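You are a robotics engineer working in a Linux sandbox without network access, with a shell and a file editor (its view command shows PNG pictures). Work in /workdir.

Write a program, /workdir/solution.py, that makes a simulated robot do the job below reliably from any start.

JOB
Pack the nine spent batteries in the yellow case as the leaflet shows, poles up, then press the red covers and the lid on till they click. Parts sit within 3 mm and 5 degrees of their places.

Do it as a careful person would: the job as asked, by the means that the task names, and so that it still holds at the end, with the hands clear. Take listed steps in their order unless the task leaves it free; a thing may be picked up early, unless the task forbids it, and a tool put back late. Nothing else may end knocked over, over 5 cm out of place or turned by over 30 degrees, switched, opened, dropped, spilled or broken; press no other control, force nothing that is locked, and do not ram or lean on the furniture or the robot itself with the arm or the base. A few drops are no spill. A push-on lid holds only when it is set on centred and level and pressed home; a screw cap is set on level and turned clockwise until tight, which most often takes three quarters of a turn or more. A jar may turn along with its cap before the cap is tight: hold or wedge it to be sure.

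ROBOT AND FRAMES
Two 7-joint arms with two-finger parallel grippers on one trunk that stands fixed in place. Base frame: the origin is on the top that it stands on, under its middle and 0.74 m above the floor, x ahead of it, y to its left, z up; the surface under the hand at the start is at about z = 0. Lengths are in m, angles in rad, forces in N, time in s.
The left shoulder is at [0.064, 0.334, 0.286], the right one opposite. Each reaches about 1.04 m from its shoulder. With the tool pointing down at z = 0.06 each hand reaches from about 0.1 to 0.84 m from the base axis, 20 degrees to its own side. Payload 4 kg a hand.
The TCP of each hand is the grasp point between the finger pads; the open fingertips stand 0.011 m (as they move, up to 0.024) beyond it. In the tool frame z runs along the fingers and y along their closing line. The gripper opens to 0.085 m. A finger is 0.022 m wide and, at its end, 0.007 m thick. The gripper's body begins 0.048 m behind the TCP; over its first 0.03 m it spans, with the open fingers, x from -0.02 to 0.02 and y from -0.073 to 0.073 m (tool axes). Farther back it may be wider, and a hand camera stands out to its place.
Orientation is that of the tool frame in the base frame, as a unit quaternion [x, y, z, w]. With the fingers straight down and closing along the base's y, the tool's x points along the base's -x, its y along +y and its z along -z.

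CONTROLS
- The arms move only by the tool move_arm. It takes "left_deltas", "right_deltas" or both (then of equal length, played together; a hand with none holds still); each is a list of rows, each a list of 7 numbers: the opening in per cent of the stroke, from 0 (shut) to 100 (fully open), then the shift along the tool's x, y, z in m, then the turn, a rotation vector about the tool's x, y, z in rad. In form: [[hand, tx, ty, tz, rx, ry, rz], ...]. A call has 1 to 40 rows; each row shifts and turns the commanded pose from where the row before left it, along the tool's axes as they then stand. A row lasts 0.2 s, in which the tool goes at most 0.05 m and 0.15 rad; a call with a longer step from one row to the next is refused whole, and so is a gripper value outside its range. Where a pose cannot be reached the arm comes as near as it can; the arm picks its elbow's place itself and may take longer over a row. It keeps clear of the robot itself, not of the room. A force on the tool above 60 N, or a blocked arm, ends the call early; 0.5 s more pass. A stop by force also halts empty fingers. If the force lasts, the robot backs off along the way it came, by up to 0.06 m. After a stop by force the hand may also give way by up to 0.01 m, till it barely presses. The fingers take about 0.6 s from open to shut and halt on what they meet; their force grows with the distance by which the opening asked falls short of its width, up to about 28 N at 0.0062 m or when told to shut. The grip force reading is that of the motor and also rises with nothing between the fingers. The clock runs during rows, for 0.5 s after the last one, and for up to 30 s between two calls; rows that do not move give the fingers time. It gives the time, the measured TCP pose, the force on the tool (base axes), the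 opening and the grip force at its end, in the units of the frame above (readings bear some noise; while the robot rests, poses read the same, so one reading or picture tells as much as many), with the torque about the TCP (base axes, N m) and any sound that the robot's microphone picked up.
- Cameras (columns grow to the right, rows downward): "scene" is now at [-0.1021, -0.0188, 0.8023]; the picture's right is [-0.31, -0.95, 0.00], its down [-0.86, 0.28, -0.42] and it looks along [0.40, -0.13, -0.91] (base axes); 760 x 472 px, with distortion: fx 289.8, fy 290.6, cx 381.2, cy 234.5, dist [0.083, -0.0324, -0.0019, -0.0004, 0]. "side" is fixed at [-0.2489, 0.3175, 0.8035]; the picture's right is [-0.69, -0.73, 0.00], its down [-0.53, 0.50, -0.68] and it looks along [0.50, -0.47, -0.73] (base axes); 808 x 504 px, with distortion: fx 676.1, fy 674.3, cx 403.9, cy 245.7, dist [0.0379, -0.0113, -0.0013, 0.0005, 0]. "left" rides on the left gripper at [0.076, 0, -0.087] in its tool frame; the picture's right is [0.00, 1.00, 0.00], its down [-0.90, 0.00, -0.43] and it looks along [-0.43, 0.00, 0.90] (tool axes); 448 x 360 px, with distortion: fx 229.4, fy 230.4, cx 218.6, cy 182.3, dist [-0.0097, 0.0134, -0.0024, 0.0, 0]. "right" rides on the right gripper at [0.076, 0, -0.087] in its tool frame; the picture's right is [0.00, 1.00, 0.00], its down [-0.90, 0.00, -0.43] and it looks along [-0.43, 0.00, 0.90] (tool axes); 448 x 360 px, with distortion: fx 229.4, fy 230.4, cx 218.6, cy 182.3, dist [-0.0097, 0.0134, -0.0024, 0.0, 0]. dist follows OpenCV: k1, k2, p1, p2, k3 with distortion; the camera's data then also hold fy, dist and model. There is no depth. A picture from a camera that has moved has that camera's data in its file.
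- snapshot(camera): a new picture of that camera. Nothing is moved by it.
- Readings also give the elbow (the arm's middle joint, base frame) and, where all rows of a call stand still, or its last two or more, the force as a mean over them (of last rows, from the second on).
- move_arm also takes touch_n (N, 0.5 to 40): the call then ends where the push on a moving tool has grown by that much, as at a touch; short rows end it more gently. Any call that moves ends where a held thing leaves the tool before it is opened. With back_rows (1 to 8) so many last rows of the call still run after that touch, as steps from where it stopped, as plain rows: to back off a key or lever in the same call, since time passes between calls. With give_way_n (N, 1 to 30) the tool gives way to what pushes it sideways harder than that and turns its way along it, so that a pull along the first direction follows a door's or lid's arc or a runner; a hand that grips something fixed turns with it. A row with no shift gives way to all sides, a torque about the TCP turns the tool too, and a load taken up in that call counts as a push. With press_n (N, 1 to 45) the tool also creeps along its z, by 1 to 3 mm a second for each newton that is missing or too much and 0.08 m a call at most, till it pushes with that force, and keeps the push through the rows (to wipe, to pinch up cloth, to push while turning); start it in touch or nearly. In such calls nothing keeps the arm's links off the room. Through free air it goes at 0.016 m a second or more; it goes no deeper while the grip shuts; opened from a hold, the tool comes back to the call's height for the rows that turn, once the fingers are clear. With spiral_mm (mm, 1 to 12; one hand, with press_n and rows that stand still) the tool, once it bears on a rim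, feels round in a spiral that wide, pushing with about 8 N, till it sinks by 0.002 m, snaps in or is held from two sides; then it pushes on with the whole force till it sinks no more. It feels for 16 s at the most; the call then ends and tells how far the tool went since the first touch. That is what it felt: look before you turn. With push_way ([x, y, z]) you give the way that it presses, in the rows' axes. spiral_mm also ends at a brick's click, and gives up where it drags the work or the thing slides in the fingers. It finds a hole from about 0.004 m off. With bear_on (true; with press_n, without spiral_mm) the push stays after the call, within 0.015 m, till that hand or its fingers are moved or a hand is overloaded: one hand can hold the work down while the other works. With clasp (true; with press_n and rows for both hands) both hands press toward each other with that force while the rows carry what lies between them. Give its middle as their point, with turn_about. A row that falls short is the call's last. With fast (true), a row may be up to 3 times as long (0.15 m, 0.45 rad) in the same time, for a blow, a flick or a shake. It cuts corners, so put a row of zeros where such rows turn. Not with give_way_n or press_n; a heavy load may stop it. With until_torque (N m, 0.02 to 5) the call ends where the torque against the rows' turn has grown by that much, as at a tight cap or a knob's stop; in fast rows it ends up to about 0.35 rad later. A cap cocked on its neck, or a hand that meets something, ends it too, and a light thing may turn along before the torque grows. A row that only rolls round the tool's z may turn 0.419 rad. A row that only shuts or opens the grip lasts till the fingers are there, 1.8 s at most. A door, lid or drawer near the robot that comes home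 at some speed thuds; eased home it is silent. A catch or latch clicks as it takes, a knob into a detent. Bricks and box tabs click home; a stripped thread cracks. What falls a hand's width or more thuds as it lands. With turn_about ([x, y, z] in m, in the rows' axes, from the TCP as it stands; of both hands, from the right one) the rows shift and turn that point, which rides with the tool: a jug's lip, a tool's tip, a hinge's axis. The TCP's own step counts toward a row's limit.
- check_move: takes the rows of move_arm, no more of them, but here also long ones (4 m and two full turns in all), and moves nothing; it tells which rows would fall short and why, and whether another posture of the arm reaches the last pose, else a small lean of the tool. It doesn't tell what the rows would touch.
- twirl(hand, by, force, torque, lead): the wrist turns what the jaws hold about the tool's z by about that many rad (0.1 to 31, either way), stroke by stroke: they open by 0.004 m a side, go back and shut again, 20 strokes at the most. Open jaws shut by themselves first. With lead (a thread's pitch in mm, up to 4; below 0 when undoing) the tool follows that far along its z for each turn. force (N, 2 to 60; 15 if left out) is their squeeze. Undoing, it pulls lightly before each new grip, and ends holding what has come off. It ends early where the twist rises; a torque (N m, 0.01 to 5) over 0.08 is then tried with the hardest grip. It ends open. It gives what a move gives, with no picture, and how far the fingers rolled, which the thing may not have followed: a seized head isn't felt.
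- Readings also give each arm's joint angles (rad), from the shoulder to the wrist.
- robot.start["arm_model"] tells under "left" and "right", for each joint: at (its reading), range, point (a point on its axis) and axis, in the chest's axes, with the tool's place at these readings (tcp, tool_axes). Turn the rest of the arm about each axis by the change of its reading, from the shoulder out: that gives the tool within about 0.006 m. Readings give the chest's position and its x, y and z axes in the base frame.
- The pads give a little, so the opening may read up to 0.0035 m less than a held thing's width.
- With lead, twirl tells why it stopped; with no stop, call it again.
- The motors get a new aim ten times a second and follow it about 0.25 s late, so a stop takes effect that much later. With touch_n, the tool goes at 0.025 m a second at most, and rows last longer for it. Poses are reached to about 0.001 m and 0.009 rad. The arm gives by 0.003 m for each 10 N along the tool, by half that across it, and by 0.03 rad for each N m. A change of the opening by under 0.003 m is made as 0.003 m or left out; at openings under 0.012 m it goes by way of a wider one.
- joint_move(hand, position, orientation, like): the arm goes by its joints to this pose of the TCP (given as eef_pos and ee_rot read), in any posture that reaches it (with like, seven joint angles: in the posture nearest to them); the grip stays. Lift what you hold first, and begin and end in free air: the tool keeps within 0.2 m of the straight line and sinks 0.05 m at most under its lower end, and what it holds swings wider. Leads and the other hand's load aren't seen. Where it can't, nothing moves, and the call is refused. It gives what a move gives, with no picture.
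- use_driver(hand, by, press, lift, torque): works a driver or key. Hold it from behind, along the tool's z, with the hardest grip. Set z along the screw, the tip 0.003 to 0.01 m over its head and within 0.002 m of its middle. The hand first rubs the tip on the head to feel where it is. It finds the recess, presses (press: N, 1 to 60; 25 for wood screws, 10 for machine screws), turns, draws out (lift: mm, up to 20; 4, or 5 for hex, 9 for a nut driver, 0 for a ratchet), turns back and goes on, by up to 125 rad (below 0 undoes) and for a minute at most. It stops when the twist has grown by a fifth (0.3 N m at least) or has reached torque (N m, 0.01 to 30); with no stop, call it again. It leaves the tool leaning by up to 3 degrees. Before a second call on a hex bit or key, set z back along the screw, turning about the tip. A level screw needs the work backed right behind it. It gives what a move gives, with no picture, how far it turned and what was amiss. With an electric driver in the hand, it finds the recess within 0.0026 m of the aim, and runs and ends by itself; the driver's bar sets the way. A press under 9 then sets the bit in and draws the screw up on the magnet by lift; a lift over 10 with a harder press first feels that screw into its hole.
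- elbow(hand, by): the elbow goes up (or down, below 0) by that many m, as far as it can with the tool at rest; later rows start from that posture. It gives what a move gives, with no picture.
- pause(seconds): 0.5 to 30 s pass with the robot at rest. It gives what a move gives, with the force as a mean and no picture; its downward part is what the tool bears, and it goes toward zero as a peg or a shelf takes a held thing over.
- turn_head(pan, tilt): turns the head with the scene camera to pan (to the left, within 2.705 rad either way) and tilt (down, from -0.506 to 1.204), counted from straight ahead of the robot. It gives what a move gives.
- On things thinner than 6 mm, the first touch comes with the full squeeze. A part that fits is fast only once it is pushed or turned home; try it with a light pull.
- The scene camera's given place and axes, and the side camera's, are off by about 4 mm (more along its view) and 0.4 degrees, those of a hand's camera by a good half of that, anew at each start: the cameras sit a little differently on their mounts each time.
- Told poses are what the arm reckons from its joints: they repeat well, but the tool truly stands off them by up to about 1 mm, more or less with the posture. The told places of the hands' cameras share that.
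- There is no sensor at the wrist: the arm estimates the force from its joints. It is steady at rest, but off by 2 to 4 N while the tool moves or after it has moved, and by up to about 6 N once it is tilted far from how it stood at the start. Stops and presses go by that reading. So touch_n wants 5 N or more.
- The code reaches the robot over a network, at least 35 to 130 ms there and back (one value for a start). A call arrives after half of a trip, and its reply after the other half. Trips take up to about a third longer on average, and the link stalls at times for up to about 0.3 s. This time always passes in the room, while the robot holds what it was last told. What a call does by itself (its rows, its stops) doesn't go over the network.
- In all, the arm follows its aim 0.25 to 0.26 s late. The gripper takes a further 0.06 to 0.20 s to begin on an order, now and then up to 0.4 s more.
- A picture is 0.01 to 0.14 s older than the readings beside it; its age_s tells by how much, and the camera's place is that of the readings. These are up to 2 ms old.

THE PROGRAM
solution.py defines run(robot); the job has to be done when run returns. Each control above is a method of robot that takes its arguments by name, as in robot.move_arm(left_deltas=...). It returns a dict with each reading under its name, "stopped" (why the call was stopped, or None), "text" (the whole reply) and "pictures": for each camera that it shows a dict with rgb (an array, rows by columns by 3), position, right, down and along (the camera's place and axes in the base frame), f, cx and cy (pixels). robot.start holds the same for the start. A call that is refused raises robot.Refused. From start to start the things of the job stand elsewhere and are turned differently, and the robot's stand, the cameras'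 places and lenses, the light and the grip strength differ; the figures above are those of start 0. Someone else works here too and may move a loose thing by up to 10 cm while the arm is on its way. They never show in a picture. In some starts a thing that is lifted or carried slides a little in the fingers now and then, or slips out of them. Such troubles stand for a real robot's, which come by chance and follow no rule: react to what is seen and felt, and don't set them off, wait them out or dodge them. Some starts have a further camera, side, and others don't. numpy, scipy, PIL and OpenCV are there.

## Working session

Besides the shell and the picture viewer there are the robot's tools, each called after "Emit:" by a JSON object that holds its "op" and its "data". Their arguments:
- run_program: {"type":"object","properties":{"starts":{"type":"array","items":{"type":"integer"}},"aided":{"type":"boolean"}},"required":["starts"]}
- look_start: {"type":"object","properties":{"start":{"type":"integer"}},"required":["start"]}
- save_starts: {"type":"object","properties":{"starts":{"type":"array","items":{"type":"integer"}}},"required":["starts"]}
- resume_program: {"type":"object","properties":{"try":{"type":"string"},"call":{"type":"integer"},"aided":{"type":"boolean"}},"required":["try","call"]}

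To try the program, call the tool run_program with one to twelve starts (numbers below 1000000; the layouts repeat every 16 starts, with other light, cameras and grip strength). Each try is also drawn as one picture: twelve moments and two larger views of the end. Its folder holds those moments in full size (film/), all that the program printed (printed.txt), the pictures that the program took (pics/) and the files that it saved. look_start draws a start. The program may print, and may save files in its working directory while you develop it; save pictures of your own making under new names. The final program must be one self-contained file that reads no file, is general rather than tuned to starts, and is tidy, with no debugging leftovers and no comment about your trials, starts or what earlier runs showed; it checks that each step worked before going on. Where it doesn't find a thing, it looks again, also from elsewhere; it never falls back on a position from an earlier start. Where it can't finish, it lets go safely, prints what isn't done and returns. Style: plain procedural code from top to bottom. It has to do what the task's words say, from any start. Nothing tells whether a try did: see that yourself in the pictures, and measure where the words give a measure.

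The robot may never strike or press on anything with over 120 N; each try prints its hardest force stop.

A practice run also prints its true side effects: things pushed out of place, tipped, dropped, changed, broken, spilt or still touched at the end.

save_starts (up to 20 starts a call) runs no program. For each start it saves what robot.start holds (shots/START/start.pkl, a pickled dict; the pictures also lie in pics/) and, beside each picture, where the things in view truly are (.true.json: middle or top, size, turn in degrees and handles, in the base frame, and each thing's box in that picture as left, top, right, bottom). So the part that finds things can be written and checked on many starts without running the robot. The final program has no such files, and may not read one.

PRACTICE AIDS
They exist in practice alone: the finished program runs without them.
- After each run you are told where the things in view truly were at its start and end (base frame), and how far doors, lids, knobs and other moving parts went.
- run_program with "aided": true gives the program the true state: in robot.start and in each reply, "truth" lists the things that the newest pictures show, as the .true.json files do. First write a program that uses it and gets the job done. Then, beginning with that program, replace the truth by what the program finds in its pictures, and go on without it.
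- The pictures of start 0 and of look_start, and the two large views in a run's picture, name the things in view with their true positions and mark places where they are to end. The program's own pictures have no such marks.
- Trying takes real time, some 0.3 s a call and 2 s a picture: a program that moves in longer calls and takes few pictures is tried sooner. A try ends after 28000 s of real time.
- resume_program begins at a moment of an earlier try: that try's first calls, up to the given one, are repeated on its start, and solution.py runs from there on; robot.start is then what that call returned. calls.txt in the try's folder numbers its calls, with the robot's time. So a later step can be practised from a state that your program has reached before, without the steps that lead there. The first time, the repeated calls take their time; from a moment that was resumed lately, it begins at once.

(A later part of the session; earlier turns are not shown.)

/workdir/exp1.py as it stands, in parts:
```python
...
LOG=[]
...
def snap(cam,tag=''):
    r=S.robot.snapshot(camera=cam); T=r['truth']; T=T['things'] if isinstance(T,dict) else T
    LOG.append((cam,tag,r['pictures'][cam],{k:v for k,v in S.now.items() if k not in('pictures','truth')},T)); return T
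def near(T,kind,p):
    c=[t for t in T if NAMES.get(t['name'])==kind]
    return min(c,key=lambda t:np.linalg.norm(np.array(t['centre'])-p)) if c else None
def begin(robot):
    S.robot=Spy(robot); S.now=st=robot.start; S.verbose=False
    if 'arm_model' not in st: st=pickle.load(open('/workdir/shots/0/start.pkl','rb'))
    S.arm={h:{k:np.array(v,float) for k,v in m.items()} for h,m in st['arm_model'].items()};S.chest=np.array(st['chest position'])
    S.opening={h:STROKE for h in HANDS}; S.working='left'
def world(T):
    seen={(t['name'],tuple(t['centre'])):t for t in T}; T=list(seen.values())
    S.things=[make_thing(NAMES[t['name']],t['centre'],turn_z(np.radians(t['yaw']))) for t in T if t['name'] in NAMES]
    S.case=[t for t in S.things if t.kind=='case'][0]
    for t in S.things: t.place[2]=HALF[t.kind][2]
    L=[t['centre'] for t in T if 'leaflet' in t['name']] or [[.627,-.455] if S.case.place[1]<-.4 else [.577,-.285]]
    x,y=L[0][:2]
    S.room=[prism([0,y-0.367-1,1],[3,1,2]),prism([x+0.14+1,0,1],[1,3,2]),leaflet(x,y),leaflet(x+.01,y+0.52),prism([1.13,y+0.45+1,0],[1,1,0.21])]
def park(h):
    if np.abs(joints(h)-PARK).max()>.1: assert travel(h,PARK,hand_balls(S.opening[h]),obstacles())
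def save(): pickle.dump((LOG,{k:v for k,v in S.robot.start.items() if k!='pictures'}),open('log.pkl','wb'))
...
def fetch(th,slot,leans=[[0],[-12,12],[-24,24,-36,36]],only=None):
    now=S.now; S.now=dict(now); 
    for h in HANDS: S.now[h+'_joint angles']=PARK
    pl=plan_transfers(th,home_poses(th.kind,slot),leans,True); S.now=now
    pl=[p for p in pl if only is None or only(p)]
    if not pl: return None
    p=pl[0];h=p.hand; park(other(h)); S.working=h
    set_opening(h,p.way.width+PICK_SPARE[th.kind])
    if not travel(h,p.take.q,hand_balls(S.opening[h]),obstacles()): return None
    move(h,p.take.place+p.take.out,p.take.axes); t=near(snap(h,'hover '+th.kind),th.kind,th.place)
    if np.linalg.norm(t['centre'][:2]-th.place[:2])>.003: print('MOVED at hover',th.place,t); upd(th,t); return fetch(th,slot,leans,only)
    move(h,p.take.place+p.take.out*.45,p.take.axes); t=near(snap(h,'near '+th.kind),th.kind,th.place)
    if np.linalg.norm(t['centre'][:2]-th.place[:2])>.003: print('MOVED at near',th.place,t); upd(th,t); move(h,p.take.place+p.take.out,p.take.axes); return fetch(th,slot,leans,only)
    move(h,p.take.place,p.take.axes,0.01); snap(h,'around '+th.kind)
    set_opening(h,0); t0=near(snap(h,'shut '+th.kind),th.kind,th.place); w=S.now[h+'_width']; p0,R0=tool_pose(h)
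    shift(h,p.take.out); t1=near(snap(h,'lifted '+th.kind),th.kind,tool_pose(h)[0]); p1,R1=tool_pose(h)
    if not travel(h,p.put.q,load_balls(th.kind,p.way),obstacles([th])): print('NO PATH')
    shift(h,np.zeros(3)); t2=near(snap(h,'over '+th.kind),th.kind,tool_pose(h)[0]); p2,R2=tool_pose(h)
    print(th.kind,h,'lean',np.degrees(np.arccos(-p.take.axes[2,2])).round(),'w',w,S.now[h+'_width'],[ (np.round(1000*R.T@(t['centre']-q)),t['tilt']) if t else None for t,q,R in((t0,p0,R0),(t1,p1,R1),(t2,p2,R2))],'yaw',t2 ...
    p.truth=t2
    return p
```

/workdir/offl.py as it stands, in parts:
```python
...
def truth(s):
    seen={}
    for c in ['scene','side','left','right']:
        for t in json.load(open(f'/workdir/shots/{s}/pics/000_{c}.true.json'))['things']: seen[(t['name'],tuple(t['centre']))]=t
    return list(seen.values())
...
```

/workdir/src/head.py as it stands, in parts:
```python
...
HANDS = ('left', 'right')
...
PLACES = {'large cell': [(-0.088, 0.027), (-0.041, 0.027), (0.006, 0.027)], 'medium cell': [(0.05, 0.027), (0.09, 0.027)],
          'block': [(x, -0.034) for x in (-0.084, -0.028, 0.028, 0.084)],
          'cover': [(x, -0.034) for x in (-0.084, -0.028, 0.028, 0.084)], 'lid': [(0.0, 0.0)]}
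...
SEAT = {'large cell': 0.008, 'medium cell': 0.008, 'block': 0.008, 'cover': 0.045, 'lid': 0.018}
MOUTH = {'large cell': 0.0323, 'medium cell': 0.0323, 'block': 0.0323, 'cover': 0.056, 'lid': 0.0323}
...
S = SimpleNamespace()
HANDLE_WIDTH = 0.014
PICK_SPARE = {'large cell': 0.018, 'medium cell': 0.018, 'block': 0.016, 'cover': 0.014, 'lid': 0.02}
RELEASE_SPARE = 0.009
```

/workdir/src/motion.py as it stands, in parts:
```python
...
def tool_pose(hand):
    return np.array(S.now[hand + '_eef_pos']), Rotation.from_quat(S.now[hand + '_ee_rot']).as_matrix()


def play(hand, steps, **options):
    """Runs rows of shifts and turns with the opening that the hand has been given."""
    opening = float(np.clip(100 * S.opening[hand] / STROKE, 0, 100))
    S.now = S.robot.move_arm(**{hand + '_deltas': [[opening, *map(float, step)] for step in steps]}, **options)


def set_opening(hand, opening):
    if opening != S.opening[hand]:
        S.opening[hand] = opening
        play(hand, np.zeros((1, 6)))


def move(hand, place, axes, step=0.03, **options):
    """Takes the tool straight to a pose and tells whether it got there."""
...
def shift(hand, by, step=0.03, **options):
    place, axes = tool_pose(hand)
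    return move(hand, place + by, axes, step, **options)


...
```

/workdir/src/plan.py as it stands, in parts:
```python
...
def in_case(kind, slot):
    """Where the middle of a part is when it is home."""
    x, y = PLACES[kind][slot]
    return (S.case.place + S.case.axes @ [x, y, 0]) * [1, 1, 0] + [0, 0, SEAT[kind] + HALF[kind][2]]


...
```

View /workdir/v/a.png

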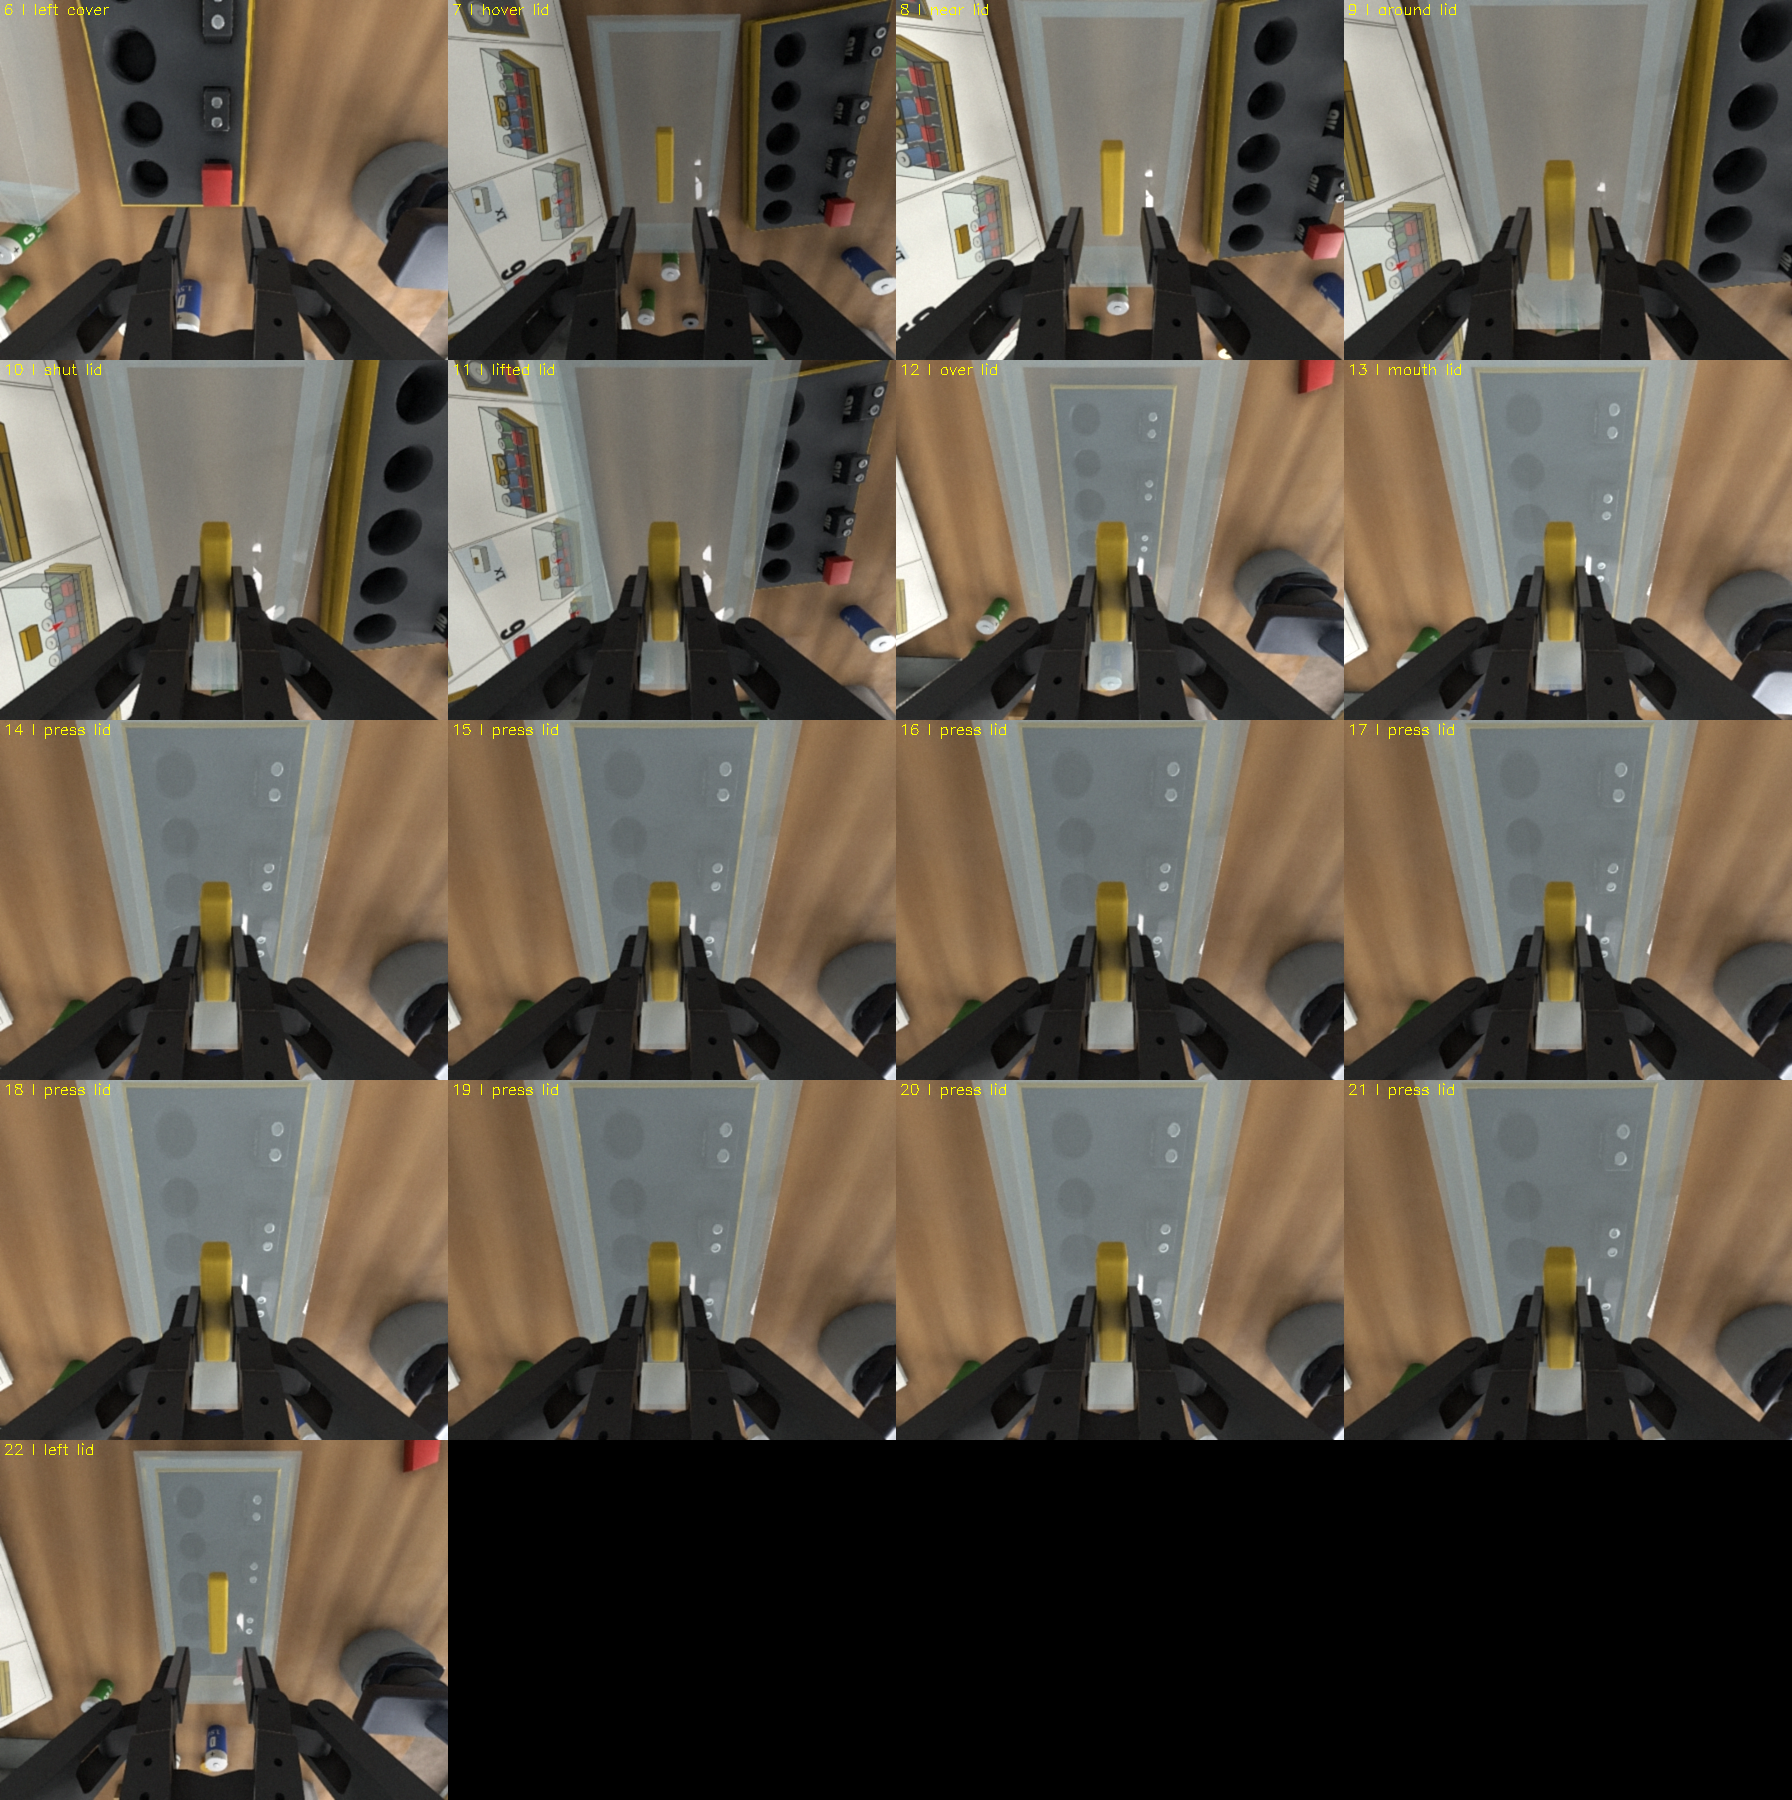

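```bash
cd /workdir; sed -i 's/^HANDLE_WIDTH = 0.014/HANDLE_WIDTH = 0.016/; s/'"'cover': 0.045, 'lid': 0.018"'/'"'cover': 0.047, 'lid': 0.016"'/' src/head.py
python3 - <<'E'
s=open('/workdir/exp1.py').read()
s=s.replace("LOG=[]\n","LOG=[]\nOUT=open('out.txt','w')\ndef print(*a): OUT.write(' '.join(map(str,a)).replace('the force on the tool changed by as much as was asked; the commanded pose now lies on the row\\'s line, as far along as the tool got','touch')+'\\n'); OUT.flush()\n")
s=s.replace("S.now[h+'_width'],[","S.now[h+'_width'],'yaw0',t0['yaw'],[")
open('/workdir/exp1.py','w').write(s)
E
cat > solution.py <<'E'
exec(open('/workdir/exp1.py').read())
import traceback
def run(robot):
    begin(robot)
    T=robot.start['truth']; T=T['things'] if isinstance(T,dict) else T
    world(T)
    try:
        snap('scene','start')
        for h in HANDS: park(h)
        for pan,tilt in((-.3,1.15),(-.9,1.15),(.3,1.15)):
            S.now=robot.turn_head(pan=pan,tilt=tilt); snap('scene','parked')
        for kind in PLACES:
          for slot,th in enumerate([t for t in S.things if t.kind==kind]):
            if kind=='cover' and not any(t.kind=='block' and t.home==slot for t in S.things): continue
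            p=fetch(th,slot)
            if p is None: print('skip',kind); continue
            h=p.hand
            if S.now[h+'_width']<.005 or p.truth is None:
                print('LOST',p.truth); snap('scene','lost'); set_opening(h,.06); shift(h,np.array([0,0,.05])); snap(h,'lost'); continue
            up=np.array([0,0,MOUTH[kind]-SEAT[kind]+.004])
            c=near(LOG[-1][4],'case',S.case.place)
            if np.linalg.norm(c['centre'][:2]-S.case.place[:2])>.001: print('CASE MOVED',c,S.case.place)
            fix=np.r_[(np.array(c['centre'])-S.case.place)[:2]+(in_case(kind,slot)-p.truth['centre'])[:2],0]
            move(h,p.put.place+up+fix,p.put.axes); t=near(snap(h,'mouth '+kind),kind,tool_pose(h)[0])
            q,R=tool_pose(h); print('  at mouth',np.round(1000*R.T@(t['centre']-q)),t['tilt'],np.round(1000*(t['centre']-in_case(kind,slot))))
            move(h,p.put.place+fix-[0,0,.004],p.put.axes,.005,touch_n=6); left=tool_pose(h)[0][2]-p.put.place[2]; print('  left to go',left)
            if left>.004:
                play(h,np.zeros((2,6)),press_n=10,spiral_mm=4,push_way=(p.put.axes.T@[0,0,-1.]).tolist()); print(S.now['text'][:300])
                move(h,np.r_[tool_pose(h)[0][:2],p.put.place[2]-.004],p.put.axes,.005,touch_n=8); print('  left to go',tool_pose(h)[0]-p.put.place)
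            if kind in('cover','lid'): shift(h,np.array([0,0,-.015]),.003,touch_n=20 if kind=='cover' else 28)
            snap(h,'seated '+kind)
            set_opening(h,p.way.width+RELEASE_SPARE); shift(h,p.put.out); t=near(snap(h,'left '+kind),kind,in_case(kind,slot)); print('  end',np.round(1000*(t['centre']-in_case(kind,slot))),t['tilt'])
            th.place=in_case(kind,slot);th.axes=S.case.axes;th.home=slot
    except Exception: print(traceback.format_exc())
    finally: save()
E
```

```text
(no output)
```

Emit:
{"op": "run_program", "data": {"starts": [1,2,3,5,9,14], "aided": true}}

```text
start 1: the program ran to its end; ended at 365 s after 329 calls; force stops 0; side effects: none; picture: runs/011_start1/film.png
truly, at the start (base frame, m): battery case middle [0.302, -0.479, 0.017], turned -89.0 degrees; large round battery middle [0.311, -0.312, 0.031], turned -25.0 degrees; large round battery middle [0.338, -0.223, 0.031], turned 87.0 degrees; large round battery middle [0.23, -0.284, 0.031], turned -169.0 degrees; medium round battery middle [0.466, -0.288, 0.025], turned 166.0 degrees; medium round battery middle [0.114, -0.409, 0.025], turned -115.0 degrees; block battery middle [0.398, -0.728, 0.024], turned -118.0 degrees; block battery middle [0.101, -0.562, 0.024], turned -6.0 degrees; block battery middle [0.331, -0.695, 0.024], turned -3.0 degrees; block battery middle [0.449, -0.676, 0.024], turned -100.0 degrees; pole cover middle [0.431, -0.624, 0.007], turned 128.0 degrees; pole cover middle [0.148, -0.659, 0.007], turned 35.0 degrees; pole cover middle [0.513, -0.755, 0.007], turned 166.0 degrees; pole cover middle [0.252, -0.669, 0.007], turned -64.0 degrees; battery case lid middle [0.443, -0.455, 0.043], turned -90.0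 degrees; centring cone middle [0.428, 0.02, 0.027], turned -90.0 degrees
truly, at the end (base frame, m): battery case middle [0.302, -0.479, 0.017], turned -89.0 degrees; large round battery middle [0.328, -0.391, 0.039], turned -39.0 degrees; large round battery middle [0.329, -0.438, 0.039], turned 13.0 degrees; large round battery middle [0.329, -0.485, 0.039], turned 117.0 degrees; medium round battery middle [0.33, -0.529, 0.033], turned 167.0 degrees; medium round battery middle [0.33, -0.569, 0.033], turned -144.0 degrees; block battery middle [0.267, -0.396, 0.032], turned 91.0 degrees; block battery middle [0.268, -0.452, 0.032], turned 91.0 degrees; block battery middle [0.268, -0.508, 0.032], turned 91.0 degrees; block battery middle [0.269, -0.564, 0.032], turned -89.0 degrees; pole cover middle [0.267, -0.396, 0.053], turned 91.0 degrees; pole cover middle [0.268, -0.452, 0.053], turned 91.0 degrees; pole cover middle [0.268, -0.508, 0.053], turned 90.0 degrees; pole cover middle [0.269, -0.564, 0.053], turned -89.0 degrees; battery case lid middle [0.302, -0.479, 0.059], turned -89.0 degrees; battery leaflet middle [0.627, -0.455, 0.133], turned -90.0 degrees

start 2: the program ran to its end; ended at 472 s after 351 calls; force stops 0; side effects: none; picture: runs/011_start2/film.png
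truly, at the start (base frame, m): battery case middle [0.3, -0.15, 0.017], turned -93.0 degrees; large round battery middle [0.213, 0.045, 0.031], turned -23.0 degrees; large round battery middle [0.367, 0.072, 0.031], turned 115.0 degrees; large round battery middle [0.215, 0.152, 0.031], turned -166.0 degrees; medium round battery middle [0.456, 0.126, 0.025], turned -40.0 degrees; medium round battery middle [0.297, 0.131, 0.025], turned 14.0 degrees; block battery middle [0.463, -0.403, 0.024], turned -82.0 degrees; block battery middle [0.098, -0.206, 0.024], turned -170.0 degrees; block battery middle [0.52, -0.481, 0.024], turned 147.0 degrees; block battery middle [0.252, -0.381, 0.024], turned -174.0 degrees; pole cover middle [0.334, -0.421, 0.007], turned -75.0 degrees; pole cover middle [0.188, -0.207, 0.007], turned -145.0 degrees; pole cover middle [0.436, -0.329, 0.007], turned 122.0 degrees; pole cover middle [0.146, -0.435, 0.007], turned 42.0 degrees; battery case lid middle [0.451, -0.159, 0.043], turned -91.0 degrees; battery leaflet middle [0.627, -0.155, 0.133], turned -90.0 degrees
truly, at the end (base frame, m): battery case middle [0.3, -0.15, 0.017], turned -93.0 degrees; large round battery middle [0.332, -0.063, 0.039], turned 4.0 degrees; large round battery middle [0.33, -0.11, 0.039], turned 112.0 degrees; large round battery middle [0.327, -0.158, 0.039], turned 116.0 degrees; medium round battery middle [0.325, -0.201, 0.033], turned -118.0 degrees; medium round battery middle [0.322, -0.241, 0.033], turned -63.0 degrees; block battery middle [0.271, -0.064, 0.032], turned -93.0 degrees; block battery middle [0.268, -0.119, 0.032], turned -93.0 degrees; block battery middle [0.265, -0.176, 0.032], turned 87.0 degrees; block battery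 middle [0.262, -0.231, 0.032], turned -93.0 degrees; pole cover middle [0.271, -0.064, 0.053], turned -93.0 degrees; pole cover middle [0.268, -0.119, 0.053], turned -93.0 degrees; pole cover middle [0.265, -0.176, 0.053], turned 87.0 degrees; pole cover middle [0.262, -0.231, 0.053], turned 87.0 degrees; battery case lid middle [0.3, -0.15, 0.059], turned -93.0 degrees; battery leaflet middle [0.627, -0.155, 0.133], turned -90.0 degrees

start 3: the program ran to its end; ended at 403 s after 315 calls; force stops 0; side effects: none; picture: runs/011_start3/film.png
truly, at the start (base frame, m): battery case middle [0.238, -0.105, 0.017], turned -90.0 degrees; large round battery middle [0.112, 0.17, 0.031], turned -11.0 degrees; large round battery middle [0.206, 0.129, 0.031], turned 153.0 degrees; large round battery middle [0.27, 0.096, 0.031], turned 125.0 degrees; medium round battery middle [0.104, -0.097, 0.025], turned 116.0 degrees; medium round battery middle [0.394, 0.121, 0.025], turned 121.0 degrees; block battery middle [0.404, -0.33, 0.024], turned -106.0 degrees; block battery middle [0.331, -0.335, 0.024], turned 74.0 degrees; block battery middle [0.228, -0.401, 0.024], turned 77.0 degrees; block battery middle [0.24, -0.348, 0.024], turned -91.0 degrees; pole cover middle [0.134, -0.17, 0.007], turned 169.0 degrees; pole cover middle [0.156, -0.383, 0.007], turned -75.0 degrees; pole cover middle [0.447, -0.383, 0.007], turned -65.0 degrees; pole cover middle [0.351, -0.394, 0.007], turned 78.0 degrees; battery case lid middle [0.38, -0.072, 0.043], turned -87.0 degrees; battery leaflet middle [0.569, -0.094, 0.133], turned -90.0 degrees
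truly, at the end (base frame, m): battery case middle [0.238, -0.105, 0.017], turned -90.0 degrees; large round battery middle [0.265, -0.016, 0.039], turned -56.0 degrees; large round battery middle [0.265, -0.064, 0.039], turned 108.0 degrees; large round battery middle [0.265, -0.111, 0.039], turned 79.0 degrees; medium round battery middle [0.265, -0.154, 0.033], turned 116.0 degrees; medium round battery middle [0.265, -0.195, 0.033], turned 62.0 degrees; block battery middle [0.204, -0.021, 0.032], turned -90.0 degrees; block battery middle [0.204, -0.077, 0.032], turned 90.0 degrees; block battery middle [0.23, -0.388, 0.024], turned 77.0 degrees; block battery middle [0.204, -0.188, 0.032], turned -90.0 degrees; pole cover middle [0.204, -0.021, 0.053], turned -90.0 degrees; pole cover middle [0.204, -0.077, 0.053], turned -90.0 degrees; pole cover middle [0.447, -0.383, 0.007], turned -65.0 degrees; pole cover middle [0.204, -0.188, 0.053], turned 90.0 degrees; battery case lid middle [0.238, -0.105, 0.059], turned -90.0 degrees; battery leaflet middle [0.569, -0.094, 0.133], turned -90.0 degrees

start 5: the program ran to its end; ended at 413 s after 343 calls; force stops 0; side effects: none; picture: runs/011_start5/film.png
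truly, at the start (base frame, m): battery case middle [0.241, -0.1, 0.017], turned -88.0 degrees; large round battery middle [0.081, -0.116, 0.031], turned 138.0 degrees; large round battery middle [0.149, 0.077, 0.031], turned 141.0 degrees; large round battery middle [0.364, 0.091, 0.031], turned -112.0 degrees; medium round battery middle [0.371, 0.189, 0.025], turned -66.0 degrees; medium round battery middle [0.306, 0.168, 0.025], turned -67.0 degrees; block battery middle [0.197, -0.279, 0.024], turned 27.0 degrees; block battery middle [0.266, -0.341, 0.024], turned -26.0 degrees; block battery middle [0.149, -0.335, 0.024], turned 47.0 degrees; block battery middle [0.247, -0.254, 0.024], turned -17.0 degrees; pole cover middle [0.21, 0.055, 0.007], turned -97.0 degrees; pole cover middle [0.336, -0.321, 0.007], turned -157.0 degrees; pole cover middle [0.123, -0.176, 0.007], turned 24.0 degrees; pole cover middle [0.499, -0.368, 0.007], turned -61.0 degrees; battery case lid middle [0.386, -0.108, 0.043], turned -89.0 degrees; battery leaflet middle [0.577, -0.105, 0.133], turned -90.0 degrees
truly, at the end (base frame, m): battery case middle [0.241, -0.1, 0.017], turned -88.0 degrees; large round battery middle [0.265, -0.012, 0.039], turned -174.0 degrees; large round battery middle [0.267, -0.058, 0.039], turned 98.0 degrees; large round battery middle [0.269, -0.105, 0.039], turned -95.0 degrees; medium round battery middle [0.27, -0.149, 0.033], turned -140.0 degrees; medium round battery middle [0.271, -0.189, 0.033], turned -140.0 degrees; block battery middle [0.204, -0.017, 0.032], turned 92.0 degrees; block battery middle [0.206, -0.073, 0.032], turned -88.0 degrees; block battery middle [0.208, -0.13, 0.032], turned 92.0 degrees; block battery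 middle [0.211, -0.185, 0.032], turned -88.0 degrees; pole cover middle [0.204, -0.017, 0.053], turned -88.0 degrees; pole cover middle [0.206, -0.073, 0.053], turned -88.0 degrees; pole cover middle [0.208, -0.13, 0.053], turned 92.0 degrees; pole cover middle [0.211, -0.185, 0.053], turned 92.0 degrees; battery case lid middle [0.393, -0.109, 0.043], turned -90.0 degrees; battery leaflet middle [0.577, -0.105, 0.133], turned -90.0 degrees

start 9: the program ran to its end; ended at 399 s after 341 calls; force stops 0; side effects: none; picture: runs/011_start9/film.png
truly, at the start (base frame, m): battery case middle [0.301, -0.104, 0.017], turned -89.0 degrees; large round battery middle [0.325, 0.106, 0.031], turned 118.0 degrees; large round battery middle [0.218, -0.278, 0.031], turned 62.0 degrees; large round battery middle [0.12, 0.011, 0.031], turned 80.0 degrees; medium round battery middle [0.188, -0.188, 0.025], turned -152.0 degrees; medium round battery middle [0.439, 0.115, 0.025], turned 150.0 degrees; block battery middle [0.358, -0.283, 0.024], turned 5.0 degrees; block battery middle [0.458, -0.405, 0.024], turned -165.0 degrees; block battery middle [0.256, -0.359, 0.024], turned -49.0 degrees; block battery middle [0.364, -0.362, 0.024], turned 45.0 degrees; pole cover middle [0.535, -0.377, 0.007], turned -33.0 degrees; pole cover middle [0.15, -0.341, 0.007], turned -58.0 degrees; pole cover middle [0.204, -0.396, 0.007], turned 91.0 degrees; pole cover middle [0.471, -0.293, 0.007], turned 22.0 degrees; battery case lid middle [0.443, -0.105, 0.043], turned -90.0 degrees; battery leaflet middle [0.627, -0.105, 0.133], turned -90.0 degrees
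truly, at the end (base frame, m): battery case middle [0.301, -0.104, 0.017], turned -89.0 degrees; large round battery middle [0.326, -0.015, 0.039], turned 104.0 degrees; large round battery middle [0.327, -0.062, 0.039], turned 138.0 degrees; large round battery middle [0.328, -0.11, 0.039], turned 142.0 degrees; medium round battery middle [0.329, -0.153, 0.033], turned -151.0 degrees; medium round battery middle [0.329, -0.193, 0.033], turned 90.0 degrees; block battery middle [0.266, -0.02, 0.032], turned 91.0 degrees; block battery middle [0.267, -0.076, 0.032], turned 91.0 degrees; block battery middle [0.267, -0.132, 0.032], turned -89.0 degrees; block battery middle [0.268, -0.188, 0.032], turned 91.0 degrees; pole cover middle [0.266, -0.02, 0.053], turned 91.0 degrees; pole cover middle [0.267, -0.076, 0.053], turned -89.0 degrees; pole cover middle [0.267, -0.132, 0.054], turned 90.0 degrees; pole cover middle [0.268, -0.188, 0.053], turned 91.0 degrees; battery case lid middle [0.301, -0.104, 0.059], turned -89.0 degrees; battery leaflet middle [0.627, -0.105, 0.133], turned -90.0 degrees

start 14: the program ran to its end; ended at 486 s after 361 calls; force stops 0; side effects: none; picture: runs/011_start14/film.png
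truly, at the start (base frame, m): battery case middle [0.211, -0.131, 0.017], turned -95.0 degrees; large round battery middle [0.45, 0.121, 0.031], turned -32.0 degrees; large round battery middle [0.237, 0.054, 0.031], turned -60.0 degrees; large round battery middle [0.349, 0.156, 0.031], turned 80.0 degrees; medium round battery middle [0.192, 0.126, 0.025], turned -30.0 degrees; medium round battery middle [0.275, 0.11, 0.025], turned 153.0 degrees; block battery middle [0.378, -0.338, 0.024], turned -124.0 degrees; block battery middle [0.317, -0.258, 0.024], turned 53.0 degrees; block battery middle [0.415, -0.281, 0.024], turned -81.0 degrees; block battery middle [0.174, -0.401, 0.024], turned 23.0 degrees; pole cover middle [0.324, -0.313, 0.007], turned 149.0 degrees; pole cover middle [0.213, -0.31, 0.007], turned 150.0 degrees; pole cover middle [0.365, -0.39, 0.007], turned -141.0 degrees; pole cover middle [0.099, -0.181, 0.007], turned 178.0 degrees; battery case lid middle [0.367, -0.077, 0.043], turned -93.0 degrees; battery leaflet middle [0.572, -0.137, 0.133], turned -89.0 degrees
truly, at the end (base frame, m): battery case middle [0.21, -0.131, 0.017], turned -95.0 degrees; large round battery middle [0.244, -0.046, 0.039], turned -52.0 degrees; large round battery middle [0.24, -0.093, 0.039], turned -77.0 degrees; large round battery middle [0.237, -0.139, 0.039], turned 15.0 degrees; medium round battery middle [0.233, -0.183, 0.033], turned -80.0 degrees; medium round battery middle [0.23, -0.223, 0.033], turned 179.0 degrees; block battery middle [0.183, -0.044, 0.032], turned -95.0 degrees; block battery middle [0.178, -0.1, 0.032], turned 85.0 degrees; block battery middle [0.174, -0.156, 0.032], turned -95.0 degrees; block battery middle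 [0.17, -0.213, 0.032], turned 85.0 degrees; pole cover middle [0.183, -0.044, 0.053], turned -95.0 degrees; pole cover middle [0.178, -0.1, 0.053], turned 85.0 degrees; pole cover middle [0.174, -0.156, 0.053], turned -95.0 degrees; pole cover middle [0.17, -0.213, 0.053], turned -95.0 degrees; battery case lid middle [0.21, -0.131, 0.059], turned -95.0 degrees; battery leaflet middle [0.572, -0.137, 0.133], turned -89.0 degrees
```

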